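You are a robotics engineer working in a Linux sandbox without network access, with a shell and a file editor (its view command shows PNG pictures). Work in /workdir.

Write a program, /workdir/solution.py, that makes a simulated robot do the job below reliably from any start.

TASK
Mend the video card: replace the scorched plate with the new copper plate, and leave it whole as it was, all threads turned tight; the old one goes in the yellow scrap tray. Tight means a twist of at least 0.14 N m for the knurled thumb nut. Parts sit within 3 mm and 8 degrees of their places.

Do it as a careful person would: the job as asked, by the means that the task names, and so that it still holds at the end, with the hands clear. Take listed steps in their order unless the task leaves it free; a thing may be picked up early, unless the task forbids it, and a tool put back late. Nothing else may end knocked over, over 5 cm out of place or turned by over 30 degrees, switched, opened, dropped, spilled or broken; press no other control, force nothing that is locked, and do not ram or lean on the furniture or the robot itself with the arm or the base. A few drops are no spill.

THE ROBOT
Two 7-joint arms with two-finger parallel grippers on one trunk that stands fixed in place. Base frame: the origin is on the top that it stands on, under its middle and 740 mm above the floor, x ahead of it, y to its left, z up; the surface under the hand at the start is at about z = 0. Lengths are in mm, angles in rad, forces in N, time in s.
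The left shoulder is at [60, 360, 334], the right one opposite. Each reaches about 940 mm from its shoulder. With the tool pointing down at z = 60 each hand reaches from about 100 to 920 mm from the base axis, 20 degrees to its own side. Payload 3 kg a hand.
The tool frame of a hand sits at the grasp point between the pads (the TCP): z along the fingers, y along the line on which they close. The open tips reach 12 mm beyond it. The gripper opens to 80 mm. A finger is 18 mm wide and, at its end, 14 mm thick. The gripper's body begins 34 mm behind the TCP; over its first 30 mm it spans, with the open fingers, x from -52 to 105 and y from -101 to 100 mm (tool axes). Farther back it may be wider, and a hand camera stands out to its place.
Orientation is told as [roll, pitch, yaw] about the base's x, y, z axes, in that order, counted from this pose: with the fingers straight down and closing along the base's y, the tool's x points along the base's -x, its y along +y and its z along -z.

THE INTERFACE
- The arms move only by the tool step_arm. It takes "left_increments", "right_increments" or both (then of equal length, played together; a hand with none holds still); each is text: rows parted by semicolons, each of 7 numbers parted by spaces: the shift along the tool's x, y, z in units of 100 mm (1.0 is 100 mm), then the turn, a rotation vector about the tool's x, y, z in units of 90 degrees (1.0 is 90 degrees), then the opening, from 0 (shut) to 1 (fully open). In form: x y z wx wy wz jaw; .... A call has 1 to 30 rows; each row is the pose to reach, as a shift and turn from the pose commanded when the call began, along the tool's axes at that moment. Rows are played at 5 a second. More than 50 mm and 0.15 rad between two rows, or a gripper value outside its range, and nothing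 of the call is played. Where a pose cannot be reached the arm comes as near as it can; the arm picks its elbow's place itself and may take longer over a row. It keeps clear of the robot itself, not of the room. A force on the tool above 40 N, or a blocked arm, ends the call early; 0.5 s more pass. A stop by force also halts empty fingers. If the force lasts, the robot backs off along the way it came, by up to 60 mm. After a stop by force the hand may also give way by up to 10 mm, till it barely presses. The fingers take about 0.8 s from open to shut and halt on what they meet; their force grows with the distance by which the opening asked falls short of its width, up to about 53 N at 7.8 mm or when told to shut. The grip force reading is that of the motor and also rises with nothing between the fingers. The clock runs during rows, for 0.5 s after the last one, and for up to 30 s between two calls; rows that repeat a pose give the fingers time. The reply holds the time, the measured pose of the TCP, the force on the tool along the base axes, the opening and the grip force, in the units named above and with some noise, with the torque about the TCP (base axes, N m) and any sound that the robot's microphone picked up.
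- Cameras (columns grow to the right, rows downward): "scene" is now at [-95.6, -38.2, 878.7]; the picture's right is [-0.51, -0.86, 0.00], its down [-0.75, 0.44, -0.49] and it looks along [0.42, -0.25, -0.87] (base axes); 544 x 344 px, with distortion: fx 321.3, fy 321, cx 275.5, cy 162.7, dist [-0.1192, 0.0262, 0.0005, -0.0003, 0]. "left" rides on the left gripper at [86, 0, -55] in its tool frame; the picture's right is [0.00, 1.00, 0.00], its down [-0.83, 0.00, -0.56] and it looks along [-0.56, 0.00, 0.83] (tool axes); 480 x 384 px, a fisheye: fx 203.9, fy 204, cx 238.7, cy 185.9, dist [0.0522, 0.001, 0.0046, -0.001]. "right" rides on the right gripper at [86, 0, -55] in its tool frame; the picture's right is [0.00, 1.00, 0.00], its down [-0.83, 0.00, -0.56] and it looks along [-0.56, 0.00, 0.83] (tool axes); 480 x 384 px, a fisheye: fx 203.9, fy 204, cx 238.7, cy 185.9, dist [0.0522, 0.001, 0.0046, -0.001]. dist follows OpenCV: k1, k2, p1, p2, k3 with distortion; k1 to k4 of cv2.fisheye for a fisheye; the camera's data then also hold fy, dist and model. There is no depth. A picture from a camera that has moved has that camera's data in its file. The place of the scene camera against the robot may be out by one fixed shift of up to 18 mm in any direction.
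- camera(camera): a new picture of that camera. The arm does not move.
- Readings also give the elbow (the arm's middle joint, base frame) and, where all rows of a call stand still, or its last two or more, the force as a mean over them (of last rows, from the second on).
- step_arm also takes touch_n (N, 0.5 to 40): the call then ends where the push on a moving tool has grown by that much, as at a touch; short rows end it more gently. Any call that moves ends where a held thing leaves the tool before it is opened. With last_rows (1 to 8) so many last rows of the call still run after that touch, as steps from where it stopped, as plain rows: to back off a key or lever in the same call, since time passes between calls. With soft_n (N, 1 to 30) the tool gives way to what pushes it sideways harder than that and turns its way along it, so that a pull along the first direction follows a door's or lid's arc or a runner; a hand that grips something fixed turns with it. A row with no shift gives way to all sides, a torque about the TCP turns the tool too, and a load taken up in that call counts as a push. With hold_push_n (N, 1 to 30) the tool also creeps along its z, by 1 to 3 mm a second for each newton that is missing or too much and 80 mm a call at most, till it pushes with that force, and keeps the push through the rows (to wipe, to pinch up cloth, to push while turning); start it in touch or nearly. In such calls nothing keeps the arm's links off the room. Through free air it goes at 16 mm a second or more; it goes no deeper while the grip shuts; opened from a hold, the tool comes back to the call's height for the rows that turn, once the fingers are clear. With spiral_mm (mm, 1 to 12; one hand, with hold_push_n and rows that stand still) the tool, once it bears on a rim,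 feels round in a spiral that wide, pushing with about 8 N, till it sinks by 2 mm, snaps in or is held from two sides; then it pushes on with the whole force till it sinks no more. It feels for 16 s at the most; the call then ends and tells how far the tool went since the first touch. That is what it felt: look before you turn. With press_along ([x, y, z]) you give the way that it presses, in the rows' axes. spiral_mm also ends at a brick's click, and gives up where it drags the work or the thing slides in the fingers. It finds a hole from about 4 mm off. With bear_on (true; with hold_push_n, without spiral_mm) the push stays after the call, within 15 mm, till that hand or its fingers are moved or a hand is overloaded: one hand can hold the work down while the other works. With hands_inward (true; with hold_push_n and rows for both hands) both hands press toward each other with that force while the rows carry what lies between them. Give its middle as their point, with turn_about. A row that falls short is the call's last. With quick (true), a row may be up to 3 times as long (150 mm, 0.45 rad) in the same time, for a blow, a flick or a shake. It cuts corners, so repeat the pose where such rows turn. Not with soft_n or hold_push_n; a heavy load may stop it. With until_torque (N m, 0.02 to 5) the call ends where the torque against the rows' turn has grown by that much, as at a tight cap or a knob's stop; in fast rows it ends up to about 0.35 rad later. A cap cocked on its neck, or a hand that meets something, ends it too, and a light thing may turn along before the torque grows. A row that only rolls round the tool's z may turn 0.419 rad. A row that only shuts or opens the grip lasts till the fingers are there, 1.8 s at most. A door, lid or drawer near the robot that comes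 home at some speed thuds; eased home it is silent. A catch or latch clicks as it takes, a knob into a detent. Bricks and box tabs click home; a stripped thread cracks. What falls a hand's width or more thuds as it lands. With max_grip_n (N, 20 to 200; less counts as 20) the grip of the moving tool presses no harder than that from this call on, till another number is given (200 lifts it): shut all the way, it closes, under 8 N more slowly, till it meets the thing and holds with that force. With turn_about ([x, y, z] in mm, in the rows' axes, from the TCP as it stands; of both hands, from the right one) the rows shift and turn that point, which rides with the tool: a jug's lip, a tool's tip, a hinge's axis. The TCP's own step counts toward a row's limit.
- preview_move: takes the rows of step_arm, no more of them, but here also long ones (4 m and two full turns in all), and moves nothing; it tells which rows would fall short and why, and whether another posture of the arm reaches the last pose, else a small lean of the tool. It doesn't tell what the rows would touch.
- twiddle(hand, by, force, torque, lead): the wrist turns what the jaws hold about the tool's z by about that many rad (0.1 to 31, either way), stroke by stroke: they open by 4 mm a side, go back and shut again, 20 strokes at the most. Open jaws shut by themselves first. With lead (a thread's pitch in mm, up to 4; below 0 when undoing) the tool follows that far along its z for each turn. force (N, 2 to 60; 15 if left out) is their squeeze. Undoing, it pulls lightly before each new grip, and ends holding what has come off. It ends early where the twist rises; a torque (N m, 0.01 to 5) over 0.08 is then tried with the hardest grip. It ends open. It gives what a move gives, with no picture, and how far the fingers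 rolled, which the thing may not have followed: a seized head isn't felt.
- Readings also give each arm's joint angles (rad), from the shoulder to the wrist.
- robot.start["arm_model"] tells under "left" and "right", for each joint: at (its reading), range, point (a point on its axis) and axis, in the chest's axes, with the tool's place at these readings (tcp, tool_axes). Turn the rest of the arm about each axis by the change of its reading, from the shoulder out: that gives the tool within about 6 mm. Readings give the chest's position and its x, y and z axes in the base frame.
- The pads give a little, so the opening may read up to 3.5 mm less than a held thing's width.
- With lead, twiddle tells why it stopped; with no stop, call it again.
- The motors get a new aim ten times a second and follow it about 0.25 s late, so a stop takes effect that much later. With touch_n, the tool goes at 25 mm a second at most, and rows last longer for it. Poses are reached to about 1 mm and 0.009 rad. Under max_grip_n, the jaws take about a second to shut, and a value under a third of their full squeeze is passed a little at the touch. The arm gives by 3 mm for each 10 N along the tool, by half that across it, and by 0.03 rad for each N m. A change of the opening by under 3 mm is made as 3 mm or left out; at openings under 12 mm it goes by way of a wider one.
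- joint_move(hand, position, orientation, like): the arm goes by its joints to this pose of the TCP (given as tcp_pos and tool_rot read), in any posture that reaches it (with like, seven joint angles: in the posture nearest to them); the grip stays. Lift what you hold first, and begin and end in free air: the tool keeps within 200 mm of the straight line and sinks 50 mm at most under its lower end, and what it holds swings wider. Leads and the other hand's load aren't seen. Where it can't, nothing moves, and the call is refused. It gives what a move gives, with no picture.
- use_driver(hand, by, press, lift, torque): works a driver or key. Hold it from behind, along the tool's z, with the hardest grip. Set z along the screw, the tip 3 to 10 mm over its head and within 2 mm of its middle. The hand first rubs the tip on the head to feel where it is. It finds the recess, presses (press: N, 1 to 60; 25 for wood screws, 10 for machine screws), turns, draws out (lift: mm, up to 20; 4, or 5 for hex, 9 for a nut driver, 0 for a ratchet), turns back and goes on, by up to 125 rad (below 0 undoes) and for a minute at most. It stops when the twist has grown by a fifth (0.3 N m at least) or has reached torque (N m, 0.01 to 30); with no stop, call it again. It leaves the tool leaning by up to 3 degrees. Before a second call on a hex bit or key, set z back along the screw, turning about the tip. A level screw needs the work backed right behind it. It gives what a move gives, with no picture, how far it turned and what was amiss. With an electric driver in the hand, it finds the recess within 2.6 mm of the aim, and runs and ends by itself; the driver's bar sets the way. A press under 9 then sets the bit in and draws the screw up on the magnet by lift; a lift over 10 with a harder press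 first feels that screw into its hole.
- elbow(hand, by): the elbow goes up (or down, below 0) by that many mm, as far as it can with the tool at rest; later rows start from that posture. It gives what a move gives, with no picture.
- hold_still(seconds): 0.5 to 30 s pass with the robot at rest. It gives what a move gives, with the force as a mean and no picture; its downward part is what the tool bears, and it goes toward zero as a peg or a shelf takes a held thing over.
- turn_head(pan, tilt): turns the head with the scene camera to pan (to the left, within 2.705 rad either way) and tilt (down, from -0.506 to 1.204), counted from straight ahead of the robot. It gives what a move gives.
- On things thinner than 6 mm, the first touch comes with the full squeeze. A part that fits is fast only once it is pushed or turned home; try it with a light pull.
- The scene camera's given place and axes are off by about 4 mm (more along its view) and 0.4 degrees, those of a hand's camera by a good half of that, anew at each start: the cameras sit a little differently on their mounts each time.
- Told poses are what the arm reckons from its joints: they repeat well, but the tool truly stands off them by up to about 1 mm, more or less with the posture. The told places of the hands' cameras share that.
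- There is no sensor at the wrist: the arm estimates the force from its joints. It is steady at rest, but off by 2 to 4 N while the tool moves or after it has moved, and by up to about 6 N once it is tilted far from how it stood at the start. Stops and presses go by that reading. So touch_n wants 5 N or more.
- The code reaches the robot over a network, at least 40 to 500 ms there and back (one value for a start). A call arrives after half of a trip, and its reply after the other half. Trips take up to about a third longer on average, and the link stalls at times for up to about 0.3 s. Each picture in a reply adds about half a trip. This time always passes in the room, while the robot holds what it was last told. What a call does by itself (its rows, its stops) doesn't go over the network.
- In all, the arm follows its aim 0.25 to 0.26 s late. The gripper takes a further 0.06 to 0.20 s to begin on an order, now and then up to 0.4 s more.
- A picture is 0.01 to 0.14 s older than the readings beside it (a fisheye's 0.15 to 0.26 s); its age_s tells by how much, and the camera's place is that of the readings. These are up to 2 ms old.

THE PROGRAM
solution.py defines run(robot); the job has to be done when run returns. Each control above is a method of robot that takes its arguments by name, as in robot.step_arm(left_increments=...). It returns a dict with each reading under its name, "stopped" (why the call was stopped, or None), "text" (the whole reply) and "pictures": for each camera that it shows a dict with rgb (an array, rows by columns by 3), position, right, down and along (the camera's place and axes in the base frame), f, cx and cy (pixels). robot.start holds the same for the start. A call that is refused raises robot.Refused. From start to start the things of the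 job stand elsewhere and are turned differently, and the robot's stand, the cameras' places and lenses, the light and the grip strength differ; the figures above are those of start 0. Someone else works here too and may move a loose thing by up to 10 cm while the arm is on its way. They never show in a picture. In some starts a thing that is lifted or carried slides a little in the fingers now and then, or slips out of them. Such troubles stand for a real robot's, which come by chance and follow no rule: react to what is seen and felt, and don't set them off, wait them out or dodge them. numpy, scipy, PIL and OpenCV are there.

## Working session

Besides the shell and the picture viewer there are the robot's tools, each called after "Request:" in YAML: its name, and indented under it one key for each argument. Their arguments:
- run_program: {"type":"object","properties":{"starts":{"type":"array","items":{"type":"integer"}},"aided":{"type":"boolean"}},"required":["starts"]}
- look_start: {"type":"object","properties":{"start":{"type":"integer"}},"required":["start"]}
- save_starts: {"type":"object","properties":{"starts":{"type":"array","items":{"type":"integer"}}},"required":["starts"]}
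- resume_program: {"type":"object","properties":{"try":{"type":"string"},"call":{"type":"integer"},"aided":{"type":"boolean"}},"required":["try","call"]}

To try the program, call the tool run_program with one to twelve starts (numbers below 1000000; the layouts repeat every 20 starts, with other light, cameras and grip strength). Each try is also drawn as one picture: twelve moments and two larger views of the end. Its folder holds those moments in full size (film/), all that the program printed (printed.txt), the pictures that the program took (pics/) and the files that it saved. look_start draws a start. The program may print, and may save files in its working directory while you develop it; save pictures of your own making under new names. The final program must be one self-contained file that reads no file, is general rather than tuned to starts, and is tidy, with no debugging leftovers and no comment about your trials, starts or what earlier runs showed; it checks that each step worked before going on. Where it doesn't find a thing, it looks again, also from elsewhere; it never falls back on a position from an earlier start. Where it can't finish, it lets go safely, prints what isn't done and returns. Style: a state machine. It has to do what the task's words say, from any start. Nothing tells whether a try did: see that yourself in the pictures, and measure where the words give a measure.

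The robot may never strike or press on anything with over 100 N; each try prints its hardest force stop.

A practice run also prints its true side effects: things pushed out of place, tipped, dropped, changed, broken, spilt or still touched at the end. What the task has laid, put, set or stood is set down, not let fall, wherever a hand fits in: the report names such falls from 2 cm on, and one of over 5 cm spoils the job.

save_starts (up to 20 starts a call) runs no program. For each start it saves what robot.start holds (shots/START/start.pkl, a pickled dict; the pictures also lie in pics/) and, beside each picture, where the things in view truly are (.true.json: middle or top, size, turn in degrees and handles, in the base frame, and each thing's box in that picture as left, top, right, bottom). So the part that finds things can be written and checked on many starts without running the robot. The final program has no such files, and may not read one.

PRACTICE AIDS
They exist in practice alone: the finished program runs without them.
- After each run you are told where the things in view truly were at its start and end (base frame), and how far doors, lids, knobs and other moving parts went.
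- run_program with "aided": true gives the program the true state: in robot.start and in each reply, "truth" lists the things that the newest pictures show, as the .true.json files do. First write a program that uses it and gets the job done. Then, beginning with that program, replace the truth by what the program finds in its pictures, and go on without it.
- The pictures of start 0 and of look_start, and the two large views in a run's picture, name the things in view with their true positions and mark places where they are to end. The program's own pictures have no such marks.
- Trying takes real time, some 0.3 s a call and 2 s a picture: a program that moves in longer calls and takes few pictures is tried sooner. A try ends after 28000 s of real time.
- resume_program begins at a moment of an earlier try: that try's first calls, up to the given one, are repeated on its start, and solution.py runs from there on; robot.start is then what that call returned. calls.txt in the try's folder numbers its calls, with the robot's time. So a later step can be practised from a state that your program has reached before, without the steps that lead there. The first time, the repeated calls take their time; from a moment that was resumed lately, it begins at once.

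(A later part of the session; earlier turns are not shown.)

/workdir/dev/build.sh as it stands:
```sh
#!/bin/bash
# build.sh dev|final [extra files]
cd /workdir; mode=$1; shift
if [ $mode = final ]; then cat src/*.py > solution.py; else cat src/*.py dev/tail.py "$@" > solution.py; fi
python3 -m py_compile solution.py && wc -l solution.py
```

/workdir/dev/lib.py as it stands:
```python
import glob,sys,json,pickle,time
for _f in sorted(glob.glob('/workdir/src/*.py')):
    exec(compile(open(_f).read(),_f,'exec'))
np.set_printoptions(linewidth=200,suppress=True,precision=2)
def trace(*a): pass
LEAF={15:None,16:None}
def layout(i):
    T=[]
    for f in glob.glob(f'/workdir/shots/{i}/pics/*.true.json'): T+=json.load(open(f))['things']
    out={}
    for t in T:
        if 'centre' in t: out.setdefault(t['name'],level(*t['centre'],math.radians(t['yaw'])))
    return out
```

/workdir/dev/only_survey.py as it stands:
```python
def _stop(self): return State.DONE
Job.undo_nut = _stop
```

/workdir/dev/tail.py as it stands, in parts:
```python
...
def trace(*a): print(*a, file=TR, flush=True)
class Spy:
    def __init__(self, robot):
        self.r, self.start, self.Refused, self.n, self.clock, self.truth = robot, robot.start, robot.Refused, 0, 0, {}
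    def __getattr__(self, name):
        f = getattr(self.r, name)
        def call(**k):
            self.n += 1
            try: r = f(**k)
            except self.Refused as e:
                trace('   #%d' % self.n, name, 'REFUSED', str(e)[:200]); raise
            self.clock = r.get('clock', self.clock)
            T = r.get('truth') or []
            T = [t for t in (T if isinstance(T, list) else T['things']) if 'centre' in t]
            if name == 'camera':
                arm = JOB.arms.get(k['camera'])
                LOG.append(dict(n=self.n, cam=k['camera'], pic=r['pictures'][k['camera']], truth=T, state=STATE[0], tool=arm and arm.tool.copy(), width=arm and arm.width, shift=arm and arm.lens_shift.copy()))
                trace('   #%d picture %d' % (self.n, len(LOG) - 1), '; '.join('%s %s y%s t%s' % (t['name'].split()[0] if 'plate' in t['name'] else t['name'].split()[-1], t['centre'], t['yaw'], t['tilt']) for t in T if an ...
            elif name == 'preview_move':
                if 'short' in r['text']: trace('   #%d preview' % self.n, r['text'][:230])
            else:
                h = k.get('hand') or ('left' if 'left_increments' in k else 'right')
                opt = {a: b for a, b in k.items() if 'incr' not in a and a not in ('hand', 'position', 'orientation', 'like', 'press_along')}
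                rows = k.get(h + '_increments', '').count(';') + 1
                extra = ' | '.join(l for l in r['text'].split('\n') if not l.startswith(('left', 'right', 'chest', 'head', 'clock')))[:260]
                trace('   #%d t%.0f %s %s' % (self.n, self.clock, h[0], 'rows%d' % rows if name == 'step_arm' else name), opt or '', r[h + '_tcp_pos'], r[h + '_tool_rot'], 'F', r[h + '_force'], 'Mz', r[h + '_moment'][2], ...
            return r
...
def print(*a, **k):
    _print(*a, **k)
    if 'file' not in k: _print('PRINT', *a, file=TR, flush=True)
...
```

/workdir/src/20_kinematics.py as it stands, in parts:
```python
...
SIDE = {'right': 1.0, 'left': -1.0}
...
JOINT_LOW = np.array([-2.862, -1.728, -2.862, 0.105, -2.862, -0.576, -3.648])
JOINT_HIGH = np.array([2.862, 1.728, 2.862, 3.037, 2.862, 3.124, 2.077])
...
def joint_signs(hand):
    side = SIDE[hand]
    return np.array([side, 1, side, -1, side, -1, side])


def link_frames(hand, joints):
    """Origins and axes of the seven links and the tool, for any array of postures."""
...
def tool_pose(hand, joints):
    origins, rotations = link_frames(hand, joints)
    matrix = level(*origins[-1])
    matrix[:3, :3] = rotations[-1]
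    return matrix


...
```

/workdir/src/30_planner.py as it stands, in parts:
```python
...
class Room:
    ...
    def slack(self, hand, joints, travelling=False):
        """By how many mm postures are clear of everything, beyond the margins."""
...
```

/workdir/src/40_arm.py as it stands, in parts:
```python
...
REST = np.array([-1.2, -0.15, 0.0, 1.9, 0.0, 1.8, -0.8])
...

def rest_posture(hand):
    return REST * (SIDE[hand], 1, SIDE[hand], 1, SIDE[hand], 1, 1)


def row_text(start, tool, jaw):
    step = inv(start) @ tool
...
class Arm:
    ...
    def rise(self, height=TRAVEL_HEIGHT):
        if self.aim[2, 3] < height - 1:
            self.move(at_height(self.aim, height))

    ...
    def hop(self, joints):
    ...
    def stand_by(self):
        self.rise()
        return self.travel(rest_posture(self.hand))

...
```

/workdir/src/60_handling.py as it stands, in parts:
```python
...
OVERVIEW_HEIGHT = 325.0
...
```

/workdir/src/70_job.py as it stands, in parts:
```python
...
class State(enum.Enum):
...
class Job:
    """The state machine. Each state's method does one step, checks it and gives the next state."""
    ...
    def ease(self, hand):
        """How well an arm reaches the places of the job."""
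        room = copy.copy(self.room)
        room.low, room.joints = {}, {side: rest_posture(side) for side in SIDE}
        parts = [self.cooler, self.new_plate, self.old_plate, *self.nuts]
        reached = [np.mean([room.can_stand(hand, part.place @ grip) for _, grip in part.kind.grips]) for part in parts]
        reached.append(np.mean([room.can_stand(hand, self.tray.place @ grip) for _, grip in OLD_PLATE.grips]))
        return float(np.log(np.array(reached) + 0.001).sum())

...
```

View /workdir/tmp/m.png

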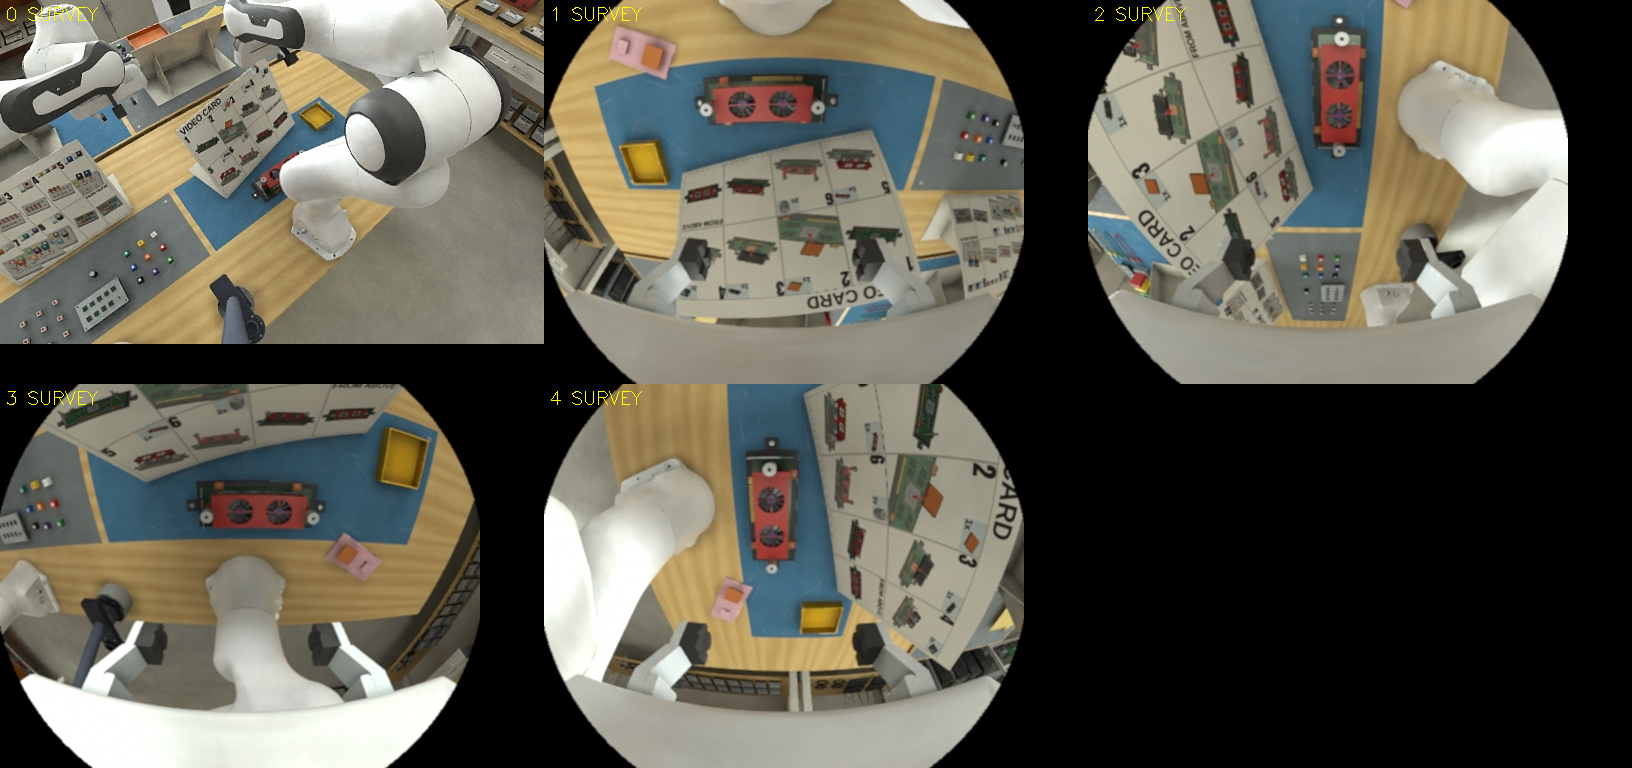

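```bash
cd /workdir && cut -c1-330 runs/013_start18/trace.txt | head -90
```

```text
== SURVEY 0 right t0
   #1 t1 l rows1  [553.7, -82.7, 344.8] [0.0, 0.0, 0.002] F [-0.1, 0.1, -2.5] Mz 0.0 w 80.2  
   #2 picture 0 
   #3 t4 l joint_move  [214.0, -36.5, 446.2] [-0.3, 0.281, -2.046] F [1.5, 1.1, -1.1] Mz 0.08 w 80.2 [1.176, -0.15, 0.023, 1.901, 0.002, 1.798, -0.805] 
  plans 4 0.0s [ 0.21 -1.26  0.08  2.85  0.07  1.55  0.23] slack 28.6
   #4 t7 r joint_move  [247.8, -296.0, 375.1] [0.0, -0.002, 0.002] F [1.9, 2.1, 1.2] Mz -0.05 w 80.2 [0.209, -1.265, 0.082, 2.855, 0.077, 1.548, 0.23] 
   #6 t8 r rows3  [248.5, -295.8, 374.7] [0.0, 0.0, 0.002] F [1.6, 2.4, 1.1] Mz -0.02 w 80.2  
   #7 picture 1 
  plans 3 0.0s [ 1.02 -1.47 -0.53  2.95 -0.53  1.63 -0.65] slack 8.8
   #8 t10 r joint_move  [248.3, -295.7, 325.0] [-0.002, 0.002, 1.576] F [0.8, 1.0, 0.1] Mz 0.11 w 80.2 [0.974, -1.45, -0.497, 2.958, -0.496, 1.609, -0.688] 
   #10 t11 r rows3  [248.2, -295.8, 325.0] [-0.002, 0.002, 1.573] F [0.8, 1.0, 0.2] Mz 0.12 w 80.2  
   #11 picture 2 
  plans 4 0.0s [ 0.99 -1.45 -0.51  2.96 -0.5   1.61 -2.25] slack 8.1
   #12 t13 r joint_move  [276.9, -323.4, 441.3] [0.135, -0.427, 1.714] F [1.4, 3.9, 0.7] Mz -0.07 w 80.2 [0.937, -1.346, -0.634, 2.59, -0.188, 1.707, -1.049] 
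   #13 t16 r joint_move  [248.8, -295.8, 325.1] [0.002, 0.0, -3.138] F [0.7, 1.3, 2.1] Mz 0.04 w 80.2 [0.97, -1.442, -0.497, 2.957, -0.494, 1.606, -2.264] 
   #15 t17 r rows3  [248.9, -295.9, 325.3] [0.002, 0.0, -3.14] F [0.4, 1.6, 2.0] Mz 0.05 w 80.2  
   #16 picture 3 
  plans 3 0.0s [-0.3  -1.44  0.49  2.96  0.49  1.6   1.35] slack 7.6
   #17 t20 r joint_move  [242.7, -274.9, 508.1] [0.017, -0.487, 1.084] F [1.2, 2.4, -0.5] Mz -0.05 w 80.2 [0.49, -1.403, -0.178, 2.663, 0.129, 1.497, -0.646] 
   #18 t24 r joint_move  [248.6, -295.9, 324.9] [-0.002, 0.0, -1.569] F [0.1, 1.9, 0.6] Mz 0.03 w 80.2 [-0.293, -1.433, 0.483, 2.96, 0.478, 1.595, 1.361] 
   #20 t25 r rows3  [248.5, -295.7, 325.3] [0.0, 0.0, -1.567] F [0.2, 1.9, 0.9] Mz 0.01 w 80.2  
   #21 picture 4 
  fit COOLER 4 [ 246.8  -328.09   52.      0.     -0.     90.48] q0.81 moved [-1.   -0.72 -0.   -0.   -0.    1.1 ]
  fit COOLER 4 [ 245.64 -439.48   52.     -0.      0.     88.43] q0.14 moved [ 4.78  9.62 -0.   -0.    0.   -8.4 ]
  fit COOLER 4 [ 248.13 -197.59   52.      0.     -0.     88.79] q0.07 moved [13.46  2.94 -0.    0.   -0.   -0.59]
  fit COOLER 4 [ 403.91 -329.9    52.     -0.      0.    123.4 ] q0.03 moved [-4.   -1.38 -0.    0.    0.    4.23]
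  fit TRAY 4 [ 366.5  -612.47   24.      0.      0.      0.42] q0.61 moved [-2.29 -7.72 -0.    0.    0.    0.42]
  fit TRAY 4 [ 359.7  -553.67   24.      0.      0.      9.49] q0.18 moved [  8.69 -23.31  -0.     0.     0.   -12.86]
  fit NEW_PLATE 4 [ 180.76 -528.54   19.      0.     -0.     -7.77] q0.74 moved [ 0.63 -0.46 -0.    0.   -0.   -7.77]
  leaflet [ 461.86 -319.16    0.      0.      0.    -76.91]
  ease right -4.3 0.2s
  ease left -19.2 0.1s
   #22 t28 l joint_move  [214.4, -36.7, 446.1] [-0.3, 0.281, -2.044] F [1.5, 0.9, -1.3] Mz 0.04 w 80.2 [1.176, -0.15, 0.023, 1.901, 0.002, 1.798, -0.803] 
  plans 4 0.0s [-1.18  0.17  1.37  2.71  2.72 -0.43 -1.01] slack 20.1
   #23 t29 r joint_move  [261.5, -292.3, 369.9] [-0.014, 0.328, -1.651] F [1.9, 3.6, -1.5] Mz -0.06 w 80.2 [-0.506, -1.342, 0.325, 2.859, 0.623, 1.728, 1.264] 
   #24 t32 r joint_move  [409.4, -515.1, 202.8] [0.176, 0.021, -1.133] F [1.6, 0.5, 1.1] Mz 0.16 w 80.2 [-1.258, -0.449, 0.874, 2.77, 0.782, 0.726, 0.105] 
   #25 t34 r joint_move  [420.4, -669.6, 173.7] [0.213, -0.55, -0.73] F [1.5, 1.6, -0.2] Mz -0.14 w 80.2 [-2.145, 0.382, 1.536, 2.697, 0.901, -0.22, -0.991] 
   #26 t36 r joint_move  [384.7, -517.5, 124.8] [0.213, -0.218, -1.153] F [1.5, 1.8, 0.5] Mz 0.04 w 80.2 [-1.655, 0.278, 1.461, 2.702, 1.852, -0.328, -1.026] 
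   #27 t38 r joint_move  [296.6, -347.8, 117.1] [0.003, 0.0, -1.565] F [2.9, 1.0, 0.2] Mz -0.06 w 80.2 [-1.22, 0.182, 1.417, 2.721, 2.691, -0.426, -0.967] 
   #29 t40 r rows3  [296.8, -348.0, 117.0] [-0.001, 0.0, -1.563] F [2.7, 1.0, -0.2] Mz -0.08 w 80.2  
   #30 picture 5 
  plans 4 0.1s [-1.34 -1.64  1.33  2.94  1.35  1.69  0.11] slack 9.3
   #31 t47 r joint_move  [372.1, -330.6, 197.8] [0.093, 0.527, -2.304] F [1.8, 4.6, 0.0] Mz -0.13 w 80.2 [-1.963, 0.726, 2.171, 2.845, 2.105, -0.41, 0.284] 
   #32 t49 r joint_move  [432.2, -279.6, 166.9] [0.019, 0.633, -2.337] F [0.8, 1.9, 4.9] Mz -0.03 w 80.2 [-1.674, 0.449, 1.915, 2.712, 2.105, -0.082, 0.372] stops so far: 1, the hardest at 53 N | stopped (right hand): the force on the tool passed its limit at 53 N (the readings are from after the stop); the commanded pose is now
   #33 t51 r joint_move  [369.8, -218.3, 236.0] [-0.211, 0.622, -2.74] F [1.7, 1.9, 0.2] Mz 0.25 w 80.2 [-2.025, 0.536, 2.532, 2.761, 2.531, -0.229, 0.564] stops so far: 1, the hardest at 53 N
   #34 t54 r joint_move  [489.2, -205.5, 529.7] [-2.358, 1.073, 1.953] F [1.9, 2.9, -0.2] Mz 0.5 w 80.2 [-1.99, 0.986, 2.248, 2.618, 1.843, 0.667, 0.962] stops so far: 1, the hardest at 53 N
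   #35 t56 r joint_move  [423.1, -206.8, 388.9] [0.419, 1.168, -1.143] F [1.5, 3.8, -1.4] Mz 0.53 w 80.2 [-1.997, 1.096, 2.086, 2.761, 0.384, 0.712, 1.415] stops so far: 1, the hardest at 53 N
   #36 t59 r joint_move  [363.0, -364.9, 186.3] [-0.002, -0.002, -1.265] F [1.5, 2.7, 1.5] Mz 0.04 w 80.2 [-2.218, 0.942, 2.002, 2.922, -1.014, 1.047, 1.957] stops so far: 1, the hardest at 53 N
   #38 t60 r rows3  [363.1, -364.5, 186.4] [-0.002, 0.0, -1.264] F [1.5, 2.8, 1.3] Mz 0.05 w 80.2  stops so far: 1, the hardest at 53 N
   #39 picture 6 
  plans 2 0.0s [-1.73 -0.17  1.73  2.72 -2.73 -0.42 -3.53] slack 16.0
   #40 t64 r joint_move  [451.4, -473.2, 597.4] [0.79, -0.281, -1.525] F [0.6, 1.1, 2.0] Mz 0.08 w 80.2 [-2.393, 1.161, 2.585, 2.391, -0.995, 1.122, 1.827] stops so far: 1, the hardest at 53 N
   #41 t66 r joint_move  [504.3, -616.4, 326.6] [0.19, -0.803, -0.757] F [0.2, 0.9, 1.8] Mz 0.16 w 80.2 [-2.468, 0.806, 1.874, 2.552, -1.74, 0.51, 1.349] stops so far: 1, the hardest at 53 N
   #42 t69 r joint_move  [261.6, -611.4, 122.0] [-0.175, -0.457, 0.19] F [0.2, 1.7, 0.7] Mz 0.01 w 80.2 [-2.592, 0.391, 1.176, 2.728, -2.365, -0.152, 0.757] stops so far: 1, the hardest at 53 N
   #43 t76 r joint_move  [292.6, -327.6, 117.5] [-0.002, -0.002, 0.007] F [1.3, 2.7, 0.5] Mz 0.04 w 80.2 [-1.721, -0.169, 1.724, 2.723, -2.726, -0.424, -3.524] stops so far: 1, the hardest at 53 N
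   #45 t77 r rows3  [292.6, -327.6, 117.5] [0.0, -0.002, 0.005] F [1.3, 2.7, 0.4] Mz 0.04 w 80.2  stops so far: 1, the hardest at 53 N
   #46 picture 7 
  plans 4 0.0s [-1.73 -0.19  1.8   2.7  -2.69 -0.44  1.23] slack 20.2
   #47 t85 r joint_move  [296.2, -308.1, 116.9] [-0.002, -0.002, 1.579] F [0.6, 0.8, 0.5] Mz -0.08 w 80.2 [-1.662, -0.229, 1.707, 2.717, -2.595, -0.449, 1.112] stops so far: 1, the hardest at 53 N
   #49 t86 r rows3  [296.4, -308.1, 116.9] [-0.002, 0.0, 1.579] F [0.6, 0.8, 0.4] Mz -0.09 w 80.2  stops so far: 1, the hardest at 53 N
   #50 picture 8 
  plans 4 0.1s [-2.23  0.89  2.07  2.95 -0.95  0.99 -1.17] slack 10.1
   #51 t90 r joint_move  [269.1, -121.9, 190.4] [-0.66, -0.332, 2.808] F [2.0, 3.0, -1.2] Mz 0.18 w 80.2 [-1.283, 0.503, 1.48, 2.766, -2.388, -0.328, -0.105] stops so far: 1, the hardest at 53 N
   #52 t92 r joint_move  [157.0, -10.8, 274.8] [-1.339, 0.128, -2.693] F [3.0, 1.2, -0.7] Mz 0.42 w 80.2 [-0.876, 1.3, 1.396, 2.704, -2.737, -0.194, -0.625] stops so far: 1, the hardest at 53 N
   #53 t94 r joint_move  [407.3, -171.3, 318.6] [-1.194, -0.246, 2.663] F [0.8, 4.7, -0.9] Mz 0.28 w 80.2 [-1.637, 0.974, 1.574, 2.655, -2.299, -0.274, -0.379] stops so far: 1, the hardest at 53 N
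   #54 t97 r joint_move  [480.6, -422.8, 367.2] [-0.988, -0.588, 1.662] F [0.1, 2.6, 0.0] Mz 0.24 w 80.2 [-2.405, 0.677, 1.859, 2.557, -2.166, -0.354, 0.265] stops so far: 1, the hardest at 53 N
   #55 t99 r joint_move  [396.1, -454.9, 299.0] [-0.309, -0.18, 1.386] F [1.0, 1.4, 0.1] Mz 0.12 w 80.2 [-2.498, 1.304, 2.11, 2.845, -1.011, 1.107, -0.962] stops so far: 1, the hardest at 53 N
   #56 t101 r joint_move  [357.1, -345.5, 187.1] [-0.004, 0.0, 1.879] F [0.8, 0.7, -0.1] Mz 0.06 w 80.2 [-2.203, 0.927, 2.042, 2.944, -0.988, 1.025, -1.145] stops so far: 1, the hardest at 53 N
   #58 t102 r rows3  [356.8, -345.5, 186.8] [-0.002, 0.002, 1.879] F [0.9, 0.9, 0.1] Mz 0.09 w 80.2  stops so far: 1, the hardest at 53 N
   #59 picture 9 
  plans 7 0.1s [-1.19 -0.33  1.34  2.87 -2.38 -0.47 -0.57] slack 11.8
   #60 t104 r joint_move  [409.0, -346.5, 285.9] [-0.108, -0.007, 1.815] F [1.3, 2.1, 0.4] Mz -0.11 w 80.2 [-2.094, 1.087, 2.168, 2.749, -0.901, 1.23, -1.087] stops so far: 1, the hardest at 53 N
   #61 t107 r joint_move  [670.2, -326.3, 595.6] [-1.477, -0.023, 2.019] F [1.8, 2.4, 0.9] Mz 0.33 w 80.2 [-1.578, 0.937, 1.819, 2.004, -1.82, 0.04, -0.625] stops so far: 1, the hardest at 53 N
   #62 t109 r joint_move  [319.7, -69.6, 231.0] [-0.642, 0.33, -2.929] F [1.8, 3.3, -0.8] Mz 0.27 w 80.2 [-1.471, 0.286, 1.815, 2.737, -1.869, -0.351, -1.213] stops so far: 1, the hardest at 53 N
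   #63 t111 r joint_move  [251.2, -278.3, 117.3] [-0.005, 0.0, -3.131] F [3.0, 1.5, -1.4] Mz -0.1 w 80.2 [-1.189, -0.332, 1.333, 2.871, -2.361, -0.476, -0.602] stops so far: 1, the hardest at 53 N
   #65 t112 r rows3  [251.4, -278.2, 117.3] [-0.005, 0.0, -3.13] F [2.9, 1.4, -1.4] Mz -0.09 w 80.2  stops so far: 1, the hardest at 53 N
   #66 picture 10 
  calibrated [ 245.93 -328.88   52.      0.     -0.    -90.1 ] [-0.26  1.55 -5.08 -5.92  2.79  6.36]
   #67 t114 r rows4  [251.8, -278.1, 169.4] [-0.005, 0.0, -3.131] F [0.9, 1.8, 0.2] Mz -0.22 w 80.2  stops so far: 1, the hardest at 53 N
PRINT The card is mended.
```

```bash
cd /workdir && python3 - <<'E'
import re
s=open('dev/tail.py').read()
s=s.replace("""r[h + '_joint angles'] if name == 'joint_move' else '', extra)""","""(r[h + '_joint angles'], 'like', np.array(k['like']), 'dt %.1f' % (self.clock - t_before)) if name == 'joint_move' else '', extra)""")
s=s.replace("""            self.n += 1
""","""            self.n += 1
            t_before = self.clock + time.process_time() - self.cpu
""")
s=s.replace("""            self.clock = r.get('clock', self.clock)
""","""            self.clock = r.get('clock', self.clock); self.cpu = time.process_time()
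""")
s=s.replace("robot, robot.start, robot.Refused, 0, 0, {}","robot, robot.start, robot.Refused, 0, 0, {}\n        self.cpu = time.process_time()")
s=s.replace("trace('   #%d' % self.n, name, 'REFUSED', str(e)[:200]); raise","trace('   #%d' % self.n, name, 'REFUSED', np.array(k.get('like', [])), np.array(k.get('position', [])), str(e)[:200]); raise")
open('dev/tail.py','w').write(s)
E
dev/build.sh dev dev/only_survey.py
```

```text
1555 solution.py
```

Request:
run_program:
  starts: [18]
  aided: true

```text
start 18: the program ran to its end; ended at 114 s after 68 calls; force stops 2, the hardest at 52 N; side effects: none; picture: runs/014_start18/film.png
truly, at the start (base frame, mm): copper plate middle [179.0, -531.0, 16.0], turned -99.0 degrees; wide heat sink middle [245.0, -330.0, 30.0], turned -90.0 degrees; card fan middle [245.0, -297.0, 42.0], turned -90.0 degrees; card fan middle [245.0, -363.0, 42.0], turned -90.0 degrees; fan shroud middle [245.0, -330.0, 37.0], turned -90.0 degrees; knurled thumb nut middle [245.0, -244.0, 64.0], turned -90.0 degrees; knurled thumb nut middle [245.0, -416.0, 64.0], turned -90.0 degrees; yellow scrap tray top [366.0, -618.0, 4.0], turned 90.0 degrees; video card leaflet middle [457.0, -316.0, 133.0], turned -77.0 degrees; yellow scrap tray middle [366.0, -618.0, 12.0], turned -90.0 degrees
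truly, at the end (base frame, mm): copper plate middle [179.0, -531.0, 16.0], turned -99.0 degrees; wide heat sink middle [245.0, -330.0, 30.0], turned -90.0 degrees; card fan middle [245.0, -297.0, 42.0], turned -90.0 degrees; card fan middle [245.0, -363.0, 42.0], turned -90.0 degrees; fan shroud middle [245.0, -330.0, 37.0], turned -90.0 degrees; knurled thumb nut middle [245.0, -244.0, 64.0], turned -90.0 degrees; knurled thumb nut middle [245.0, -416.0, 64.0], turned -90.0 degrees; yellow scrap tray top [366.0, -618.0, 4.0], turned 90.0 degrees; plate holder middle [173.0, -570.0, 7.0], turned -99.0 degrees; video card leaflet middle [592.0, -299.0, 133.0], turned -74.0 degrees; yellow scrap tray middle [366.0, -618.0, 12.0], turned -90.0 degrees; green keycap middle [235.0, 140.0, 6.0], turned -4.0 degrees; red keycap middle [285.0, 139.0, 6.0], turned -94.0 degrees
The card is mended.
end t114 calls 68
```

```bash
cd /workdir && grep -v "rows3\|picture" runs/014_start18/trace.txt | sed 's/F \[[^]]*\] Mz [^ ]* w [^ ]*//' | cut -c1-260 | sed -n 18,70p
```

```text
  fit TRAY 4 [ 366.34 -612.46   24.      0.      0.      0.19] q0.59 moved [-2.73 -7.65 -0.    0.    0.    0.19]
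  fit NEW_PLATE 4 [ 180.56 -528.44   19.      0.     -0.     -8.35] q0.67 moved [ 0.16 -0.3  -0.    0.   -0.   -8.35]
  leaflet [ 462.12 -319.03    0.      0.      0.    -76.86]
  ease right -4.3 0.2s
  ease left -19.2 0.1s
   #22 t27 l joint_move  [214.2, -36.6, 446.6] [-0.302, 0.281, -2.042]  ([1.176, -0.148, 0.023, 1.899, 0.002, 1.801, -0.801], 'like', array([ 1.2 , -0.15,  0.  ,  1.9 ,  0.  ,  1.8 , -0.8 ]), 'dt 0.9') 
  plans 4 0.0s [-1.18  0.17  1.37  2.71  2.72 -0.43 -1.01] slack 20.3
   #23 t29 r joint_move  [261.1, -291.3, 369.5] [-0.021, 0.319, -1.658]  ([-0.501, -1.339, 0.33, 2.855, 0.62, 1.728, 1.274], 'like', array([-0.5 , -1.34,  0.33,  2.86,  0.62,  1.73,  1.27]), 'dt 1.2') 
   #24 t31 r joint_move  [409.8, -514.3, 202.1] [0.181, 0.028, -1.131]  ([-1.262, -0.445, 0.876, 2.766, 0.787, 0.73, 0.098], 'like', array([-1.31, -0.47,  0.93,  2.76,  0.82,  0.75,  0.08]), 'dt 2.3') 
   #25 t34 r joint_move  [421.3, -669.7, 174.3] [0.204, -0.552, -0.726]  ([-2.138, 0.375, 1.532, 2.698, 0.885, -0.223, -0.974], 'like', array([-2.12,  0.39,  1.54,  2.67,  1.03, -0.23, -1.11]), 'dt 2.4') 
   #26 t36 r joint_move  [385.6, -517.4, 125.3] [0.21, -0.216, -1.15]  ([-1.658, 0.305, 1.464, 2.695, 1.843, -0.354, -1.033], 'like', array([-1.65,  0.28,  1.45,  2.69,  1.87, -0.33, -1.06]), 'dt 2.0') 
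   #27 t38 r joint_move  [296.8, -347.7, 117.1] [-0.004, 0.0, -1.558]  ([-1.18, 0.176, 1.368, 2.712, 2.717, -0.429, -1.005], 'like', array([-1.18,  0.17,  1.37,  2.71,  2.72, -0.43, -1.01]), 'dt 1.9') 
  plans 4 0.0s [-1.34 -1.64  1.33  2.94  1.35  1.68  0.11] slack 10.2
   #31 t46 r joint_move  [371.6, -330.9, 197.2] [0.093, 0.524, -2.306]  ([-1.965, 0.721, 2.169, 2.843, 2.115, -0.408, 0.272], 'like', array([-1.96,  0.73,  2.17,  2.85,  2.08, -0.41,  0.31]), 'dt 2.7') 
   #32 t48 r joint_move  [438.7, -281.9, 167.4] [0.036, 0.637, -2.32]  ([-1.656, 0.44, 1.89, 2.697, 2.103, -0.077, 0.354], 'like', array([-1.56,  1.5 ,  2.22,  2.61,  2.3 ,  0.05,  1.29]), 'dt 2.1') stops so far: 1, the hardest at 49 N | stopped (right hand): 
   #33 t51 r joint_move  [376.4, -218.8, 237.8] [-0.206, 0.63, -2.735]  ([-2.018, 0.529, 2.513, 2.745, 2.532, -0.225, 0.543], 'like', array([-2.01,  0.53,  2.51,  2.75,  2.5 , -0.23,  0.58]), 'dt 1.8') stops so far: 1, the hardest at 49 N
   #34 t53 r joint_move  [551.3, -319.4, 198.7] [0.246, 0.81, -2.478]  ([-1.457, -0.066, 1.597, 2.506, 2.395, 0.276, 0.422], 'like', array([-2.09,  1.2 ,  2.43,  2.36,  2.16,  0.03,  0.72]), 'dt 2.6') stops so far: 2, the hardest at 52 N | stopped (right hand)
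   #35 t58 r joint_move  [536.0, -162.0, 305.1] [-0.218, 1.249, -2.058]  ([-1.616, 0.452, 1.82, 2.501, 1.391, 0.695, 0.883], 'like', array([-1.64,  0.41,  1.83,  2.5 ,  1.43,  0.74,  0.87]), 'dt 2.1') stops so far: 2, the hardest at 52 N
   #36 t60 r joint_move  [401.5, -171.7, 419.5] [0.209, 1.159, -0.906]  ([-1.81, 0.901, 2.063, 2.492, 0.44, 1.187, 1.335], 'like', array([-1.82,  0.88,  2.07,  2.49,  0.46,  1.19,  1.32]), 'dt 2.1') stops so far: 2, the hardest at 52 N
   #37 t62 r joint_move  [364.0, -361.5, 418.7] [0.099, 0.34, -1.045]  ([-2.025, 1.342, 2.313, 2.487, -0.501, 1.646, 1.751], 'like', array([-2.01,  1.36,  2.31,  2.48, -0.51,  1.65,  1.77]), 'dt 2.1') stops so far: 2, the hardest at 52 N
   #38 t64 r joint_move  [315.8, -379.4, 237.3] [0.005, 0.0, -1.26]  ([-2.281, 1.443, 2.114, 2.978, -1.018, 1.524, 1.981], 'like', array([-2.27,  1.45,  2.11,  2.97, -1.03,  1.54,  1.99]), 'dt 1.6') stops so far: 2, the hardest at 52 N
  plans 2 0.0s [-1.74 -0.17  1.74  2.72 -2.73 -0.42 -3.53] slack 16.0
   #42 t68 r joint_move  [368.5, -571.1, 577.3] [-0.057, -0.663, -1.415]  ([-2.463, 0.929, 2.66, 2.197, -1.075, 1.883, 1.531], 'like', array([-2.51,  0.91,  2.67,  2.2 , -1.06,  1.85,  1.52]), 'dt 2.2') stops so far: 2, the hardest at 52 N
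   #43 t71 r joint_move  [528.0, -650.8, 377.0] [-0.764, -0.588, 0.279]  ([-2.412, 0.766, 1.962, 2.442, -1.796, 0.73, 0.639], 'like', array([-2.43,  0.74,  1.97,  2.44, -1.78,  0.71,  0.64]), 'dt 2.3') stops so far: 2, the hardest at 52 N
   #44 t73 r joint_move  [346.9, -490.5, 185.2] [-0.742, -0.314, 1.782]  ([-2.34, 0.538, 1.244, 2.683, -2.44, -0.447, -0.304], 'like', array([-2.35,  0.56,  1.27,  2.67, -2.5 , -0.43, -0.24]), 'dt 2.4') stops so far: 2, the hardest at 52 N
   #45 t78 r joint_move  [291.7, -327.8, 116.7] [-0.003, 0.0, 0.007]  ([-1.733, -0.169, 1.74, 2.723, -2.731, -0.421, -3.517], 'like', array([-1.74, -0.17,  1.74,  2.72, -2.73, -0.42, -3.53]), 'dt 5.2') stops so far: 2, the hardest at 52 N
  plans 4 0.0s [-1.73 -0.19  1.81  2.7  -2.7  -0.44  1.23] slack 20.1
   #49 t87 r joint_move  [296.8, -307.9, 117.1] [0.0, -0.002, 1.581]  ([-1.677, -0.225, 1.724, 2.714, -2.604, -0.449, 1.121], 'like', array([-1.73, -0.19,  1.81,  2.7 , -2.7 , -0.44,  1.23]), 'dt 7.3') stops so far: 2, the hardest at 52 N
  plans 4 0.1s [-2.22  0.89  2.07  2.95 -0.95  0.99 -1.17] slack 10.3
   #53 t92 r joint_move  [270.0, -121.5, 191.7] [-0.658, -0.33, 2.807]  ([-1.292, 0.483, 1.484, 2.773, -2.344, -0.337, -0.148], 'like', array([-1.28,  0.5 ,  1.49,  2.76, -2.42, -0.33, -0.06]), 'dt 2.6') stops so far: 2, the hardest at 52 N
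   #54 t94 r joint_move  [155.5, -10.6, 273.2] [-1.339, 0.126, -2.681]  ([-0.867, 1.293, 1.377, 2.704, -2.697, -0.202, -0.681], 'like', array([-0.88,  1.23,  1.26,  2.8 , -2.23, -0.21, -1.25]), 'dt 2.1') stops so far: 2, the hardest at 52 N
   #55 t97 r joint_move  [482.1, -110.7, 372.0] [-0.745, 0.014, 2.573]  ([-1.442, 1.103, 1.937, 2.566, -1.21, 0.635, -1.314], 'like', array([-1.44,  1.1 ,  1.94,  2.57, -1.2 ,  0.64, -1.32]), 'dt 2.8') stops so far: 2, the hardest at 52 N
   #56 t99 r joint_move  [354.0, -218.1, 515.9] [-0.166, -0.283, 2.178]  ([-1.916, 1.012, 2.585, 2.334, -0.237, 1.499, -1.318], 'like', array([-2.  ,  0.97,  2.62,  2.33, -0.17,  1.49, -1.38]), 'dt 2.1') stops so far: 2, the hardest at 52 N
   #57 t101 r joint_move  [357.5, -345.6, 186.3] [0.002, 0.0, 1.881]  ([-2.196, 0.922, 2.037, 2.941, -0.986, 1.025, -1.145], 'like', array([-2.22,  0.89,  2.07,  2.95, -0.95,  0.99, -1.17]), 'dt 1.8') stops so far: 2, the hardest at 52 N
  plans 6 0.1s [-1.19 -0.33  1.34  2.86 -2.38 -0.47 -0.57] slack 12.0
   #61 t105 r joint_move  [408.9, -345.3, 285.6] [-0.103, -0.007, 1.821]  ([-2.086, 1.087, 2.164, 2.745, -0.899, 1.236, -1.087], 'like', array([-2.09,  1.08,  2.17,  2.75, -0.89,  1.23, -1.09]), 'dt 1.4') stops so far: 2, the hardest at 52 N
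   #62 t107 r joint_move  [671.3, -327.5, 595.1] [-1.478, -0.023, 2.014]  ([-1.576, 0.939, 1.817, 2.0, -1.834, 0.044, -0.614], 'like', array([-1.57,  0.94,  1.82,  2.  , -1.82,  0.04, -0.63]), 'dt 2.4') stops so far: 2, the hardest at 52 N
   #63 t109 r joint_move  [320.9, -69.4, 231.0] [-0.635, 0.328, -2.922]  ([-1.477, 0.267, 1.826, 2.723, -1.887, -0.365, -1.187], 'like', array([-1.52,  0.24,  1.86,  2.73, -1.84, -0.39, -1.23]), 'dt 2.1') stops so far: 2, the hardest at 52 N
   #64 t111 r joint_move  [251.4, -278.3, 117.1] [0.0, 0.002, -3.131]  ([-1.185, -0.332, 1.339, 2.869, -2.37, -0.471, -0.585], 'like', array([-1.19, -0.33,  1.34,  2.86, -2.38, -0.47, -0.57]), 'dt 1.8') stops so far: 2, the hardest at 52 N
  calibrated [ 245.96 -328.93   52.      0.     -0.    -90.  ] [-0.67  1.79 -5.1  -5.11  4.77  6.18]
   #68 t114 r rows4  [251.6, -278.1, 169.1] [0.001, 0.002, -3.129]   stops so far: 2, the hardest at 52 N
PRINT The card is mended.
```

```bash
cd /workdir && cat > dev/t7.py <<'E'
exec(open('/workdir/dev/vlib.py').read())
import re
def sv(hand,q):
    o,r=link_frames(hand,q)
    axes=r[:7,:,2]*joint_signs(hand)[:,None]
    J=np.concatenate([np.cross(axes,o[-1:]-o[:7])/1000,axes],-1)
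    return np.linalg.svd(J)[1][-1]
for run in sys.argv[1:]:
  for l in open(f'runs/{run}/trace.txt'):
    m=re.search(r"(\w) joint_move.*\((\[[^]]*\]), 'like', array\((\[[^]]*\])\), 'dt ([\d.]+)",l)
    if m:
        h='right' if m[1]=='r' else 'left'; got,like=np.array(eval(m[2])),np.array(eval(m[3]))
        print(l.split()[0],like,'dev %.2f'%np.abs(got-like).max(),'sv %.3f'%sv(h,like),tool_pose(h,like)[:3,3].round(), 'elbow',link_frames(h,like)[0][3].round())
E
python3 dev/t7.py 014_start18
```

```text
#3 [ 1.2  -0.15  0.    1.9   0.    1.8  -0.8 ] dev 0.02 sv 0.184 [214. -37. 447.] elbow [ 72. 328. 659.]
#4 [ 0.21 -1.26  0.08  2.85  0.07  1.55  0.23] dev 0.01 sv 0.180 [ 249. -297.  377.] elbow [-211. -411.  509.]
#8 [ 1.02 -1.47 -0.53  2.95 -0.53  1.64 -0.65] dev 0.05 sv 0.154 [ 249. -297.  325.] elbow [ -65. -644.  437.]
#12 [ 0.97 -1.37 -0.64  2.59 -0.21  1.71 -1.01] dev 0.03 sv 0.219 [ 277. -323.  442.] elbow [ -67. -632.  462.]
#13 [ 0.99 -1.45 -0.51  2.96 -0.5   1.62 -2.25] dev 0.02 sv 0.152 [ 246. -295.  322.] elbow [ -74. -637.  444.]
#17 [ 0.5  -1.4  -0.18  2.66  0.12  1.5  -0.64] dev 0.01 sv 0.214 [ 243. -275.  508.] elbow [-194. -516.  468.]
#18 [-0.3  -1.44  0.49  2.96  0.48  1.6   1.35] dev 0.01 sv 0.152 [ 248. -297.  325.] elbow [-219. -233.  447.]
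#22 [ 1.2  -0.15  0.    1.9   0.    1.8  -0.8 ] dev 0.02 sv 0.184 [214. -37. 447.] elbow [ 72. 328. 659.]
#23 [-0.5  -1.34  0.33  2.86  0.62  1.73  1.27] dev 0.00 sv 0.173 [ 260. -291.  368.] elbow [-181. -198.  482.]
#24 [-1.31 -0.47  0.93  2.76  0.82  0.75  0.08] dev 0.05 sv 0.128 [ 411. -514.  203.] elbow [  98. -247.  638.]
#25 [-2.12  0.39  1.54  2.67  1.03 -0.23 -1.11] dev 0.15 sv 0.068 [ 423. -668.  175.] elbow [  66. -508.  625.]
#26 [-1.65  0.28  1.45  2.69  1.87 -0.33 -1.06] dev 0.03 sv 0.045 [ 386. -520.  126.] elbow [ 134. -463.  635.]
#27 [-1.18  0.17  1.37  2.71  2.72 -0.43 -1.01] dev 0.01 sv 0.037 [ 299. -348.  118.] elbow [ 161. -394.  643.]
#31 [-1.96  0.73  2.17  2.85  2.08 -0.41  0.31] dev 0.04 sv 0.098 [ 373. -331.  197.] elbow [  56. -549.  601.]
#32 [-1.56  1.5   2.22  2.61  2.3   0.05  1.29] dev 1.06 sv 0.134 [ 420. -161.  523.] elbow [ 129. -671.  406.]
#33 [-2.01  0.53  2.51  2.75  2.5  -0.23  0.58] dev 0.04 sv 0.108 [ 377. -220.  237.] elbow [  61. -473.  640.]
#34 [-2.09  1.2   2.43  2.36  2.16  0.03  0.72] dev 1.27 sv 0.115 [ 504. -381.  636.] elbow [ -28. -623.  507.]
#35 [-1.64  0.41  1.83  2.5   1.43  0.74  0.87] dev 0.05 sv 0.087 [ 536. -163.  305.] elbow [ 132. -472.  632.]
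#36 [-1.82  0.88  2.07  2.49  0.46  1.19  1.32] dev 0.02 sv 0.176 [ 403. -171.  419.] elbow [  76. -590.  566.]
#37 [-2.01  1.36  2.31  2.48 -0.51  1.65  1.77] dev 0.02 sv 0.223 [ 366. -362.  421.] elbow [ -11. -655.  454.]
#38 [-2.27  1.45  2.11  2.97 -1.03  1.54  1.99] dev 0.02 sv 0.144 [ 318. -382.  238.] elbow [ -84. -642.  414.]
#42 [-2.51  0.91  2.67  2.2  -1.06  1.85  1.52] dev 0.05 sv 0.214 [ 369. -574.  577.] elbow [ -83. -511.  586.]
#43 [-2.43  0.74  1.97  2.44 -1.78  0.71  0.64] dev 0.03 sv 0.146 [ 527. -652.  377.] elbow [ -34. -541.  589.]
#44 [-2.35  0.56  1.27  2.67 -2.5  -0.43 -0.24] dev 0.06 sv 0.110 [ 347. -492.  184.] elbow [ -16. -550.  589.]
#45 [-1.74 -0.17  1.74  2.72 -2.73 -0.42 -3.53] dev 0.01 sv 0.035 [ 294. -329.  117.] elbow [ 151. -307.  643.]
#49 [-1.73 -0.19  1.81  2.7  -2.7  -0.44  1.23] dev 0.11 sv 0.042 [ 295. -308.  117.] elbow [ 152. -295.  641.]
#53 [-1.28  0.5   1.49  2.76 -2.42 -0.33 -0.06] dev 0.09 sv 0.083 [ 268. -123.  190.] elbow [ 184. -487.  608.]
#54 [-0.88  1.23  1.26  2.8  -2.23 -0.21 -1.25] dev 0.57 sv 0.112 [153. -11. 273.] elbow [ 316. -546.  416.]
#55 [-1.44  1.1   1.94  2.57 -1.2   0.64 -1.32] dev 0.01 sv 0.167 [ 479. -109.  370.] elbow [ 171. -616.  504.]
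#56 [-2.    0.97  2.62  2.33 -0.17  1.49 -1.38] dev 0.08 sv 0.213 [ 353. -218.  518.] elbow [   6. -577.  572.]
#57 [-2.22  0.89  2.07  2.95 -0.95  0.99 -1.17] dev 0.04 sv 0.119 [ 356. -342.  187.] elbow [ -16. -580.  564.]
#61 [-2.09  1.08  2.17  2.75 -0.89  1.23 -1.09] dev 0.01 sv 0.168 [ 407. -343.  284.] elbow [  -8. -617.  524.]
#62 [-1.57  0.94  1.82  2.   -1.82  0.04 -0.63] dev 0.02 sv 0.068 [ 670. -323.  598.] elbow [ 140. -603.  537.]
#63 [-1.52  0.24  1.86  2.73 -1.84 -0.39 -1.23] dev 0.05 sv 0.040 [324. -70. 232.] elbow [ 142. -408.  647.]
#64 [-1.19 -0.33  1.34  2.86 -2.38 -0.47 -0.57] dev 0.02 sv 0.057 [ 255. -279.  118.] elbow [ 103. -252.  639.]
```

```bash
cd /workdir && cat > dev/x_hops.py <<'E'
def _survey(self):
    import os
    self.room.work = None
    for arm in self.arms.values(): arm.rise(OVERVIEW_HEIGHT + 60)
    self.arms['left'].stand_by()
    arm, room = self.arms['right'], self.room
    rng = np.random.default_rng(int(abs(self.robot.start['left_joint angles'][0]) * 1000) % 100)
    data = []
    for size in (0.3, 1.0, 0.5):
      n = 0
      while n < 110:
        goal = rng.uniform(JOINT_LOW, JOINT_HIGH); goal[5] = rng.uniform(-0.5, 1.0); goal[3] = rng.uniform(2.2, 2.95); goal[6] = np.clip(arm.joints[6] + rng.normal(0, 1), -3.4, 1.9)
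        if room.slack('right', goal, True) < 15: continue
        route = room.route('right', arm.joints, goal)
        if route is None: continue
        hops = []
        for a, b in zip([arm.joints] + route, route):
            count = max(1, math.ceil(np.abs(b - a).max() / size))
            hops += [a + (b - a) * i / count for i in range(1, count + 1)]
        for q in hops:
            before = arm.joints.copy(); n += 1
            ok = arm.hop(q)
            data.append((size, before, q, arm.joints.copy(), ok, arm.stopped))
            if not ok or np.abs(arm.joints - q).max() > 0.4: break
    pickle.dump(data, open('hops.pkl', 'wb'))
    return State.DONE
Job.survey = _survey
E
python3 - <<'E'
s=open('/workdir/src/40_arm.py').read()
s=s.replace('''def rest_posture(hand):
    return REST * (SIDE[hand], 1, SIDE[hand], 1, SIDE[hand], 1, 1)


''','').replace('rest_posture(self.hand)','REST')
open('/workdir/src/40_arm.py','w').write(s)
s=open('/workdir/src/70_job.py').read()
s=s.replace('rest_posture(side)','REST')
open('/workdir/src/70_job.py','w').write(s)
E
dev/build.sh dev dev/x_hops.py
```

```text
1576 solution.py
```

Request:
run_program:
  starts: [5,4]

```text
start 5: the program ran to its end; ended at 754 s after 345 calls; force stops 0; side effects: none; picture: runs/015_start5/film.png
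truly, at the start (base frame, mm): copper plate middle [92.0, -108.0, 16.0], turned -87.0 degrees; wide heat sink middle [195.0, 70.0, 30.0], turned -90.0 degrees; card fan middle [195.0, 103.0, 42.0], turned -90.0 degrees; card fan middle [195.0, 37.0, 42.0], turned -90.0 degrees; fan shroud middle [195.0, 70.0, 37.0], turned -90.0 degrees; knurled thumb nut middle [195.0, 156.0, 64.0], turned -90.0 degrees; knurled thumb nut middle [195.0, -16.0, 64.0], turned -90.0 degrees; yellow scrap tray top [316.0, -218.0, 4.0], turned 90.0 degrees; video card leaflet middle [548.0, 99.0, 133.0], turned -81.0 degrees; yellow scrap tray middle [316.0, -218.0, 12.0], turned -90.0 degrees
truly, at the end (base frame, mm): copper plate middle [92.0, -108.0, 16.0], turned -87.0 degrees; wide heat sink middle [195.0, 70.0, 30.0], turned -90.0 degrees; card fan middle [195.0, 103.0, 42.0], turned -90.0 degrees; card fan middle [195.0, 37.0, 42.0], turned -90.0 degrees; fan shroud middle [195.0, 70.0, 37.0], turned -90.0 degrees; knurled thumb nut middle [195.0, 156.0, 64.0], turned -90.0 degrees; knurled thumb nut middle [195.0, -16.0, 64.0], turned -90.0 degrees
The card is mended.
end t754 calls 345

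start 4: the program ran to its end; ended at 706 s after 344 calls; force stops 0; side effects: none; picture: runs/015_start4/film.png
truly, at the start (base frame, mm): copper plate middle [104.0, 174.0, 16.0], turned -163.0 degrees; wide heat sink middle [258.0, 194.0, 30.0], turned -135.0 degrees; card fan middle [281.0, 218.0, 42.0], turned -135.0 degrees; card fan middle [235.0, 171.0, 42.0], turned -135.0 degrees; fan shroud middle [258.0, 194.0, 37.0], turned -135.0 degrees; knurled thumb nut middle [319.0, 255.0, 64.0], turned -135.0 degrees; knurled thumb nut middle [197.0, 134.0, 64.0], turned -135.0 degrees; yellow scrap tray top [140.0, -95.0, 4.0], turned 45.0 degrees; video card leaflet middle [454.0, 43.0, 133.0], turned -154.0 degrees; green keycap middle [584.0, 533.0, 6.0], turned -49.0 degrees; red keycap middle [618.0, 498.0, 6.0], turned -139.0 degrees; purple keycap middle [621.0, 574.0, 6.0], turned -135.0 degrees; white keycap middle [659.0, 462.0, 6.0], turned -128.0 degrees; orange keycap middle [657.0, 534.0, 6.0], turned -49.0 degrees; black keycap middle [659.0, 606.0, 6.0], turned -140.0 degrees; yellow keycap middle [694.0, 494.0, 6.0], turned -129.0 degrees
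truly, at the end (base frame, mm): copper plate middle [104.0, 174.0, 16.0], turned -163.0 degrees; wide heat sink middle [258.0, 194.0, 30.0], turned -135.0 degrees; card fan middle [281.0, 218.0, 42.0], turned -135.0 degrees; card fan middle [235.0, 171.0, 42.0], turned -135.0 degrees; fan shroud middle [258.0, 194.0, 37.0], turned -135.0 degrees; knurled thumb nut middle [319.0, 255.0, 64.0], turned -135.0 degrees; knurled thumb nut middle [197.0, 134.0, 64.0], turned -135.0 degrees; yellow scrap tray top [140.0, -95.0, 4.0], turned 45.0 degrees
The card is mended.
end t706 calls 344
```

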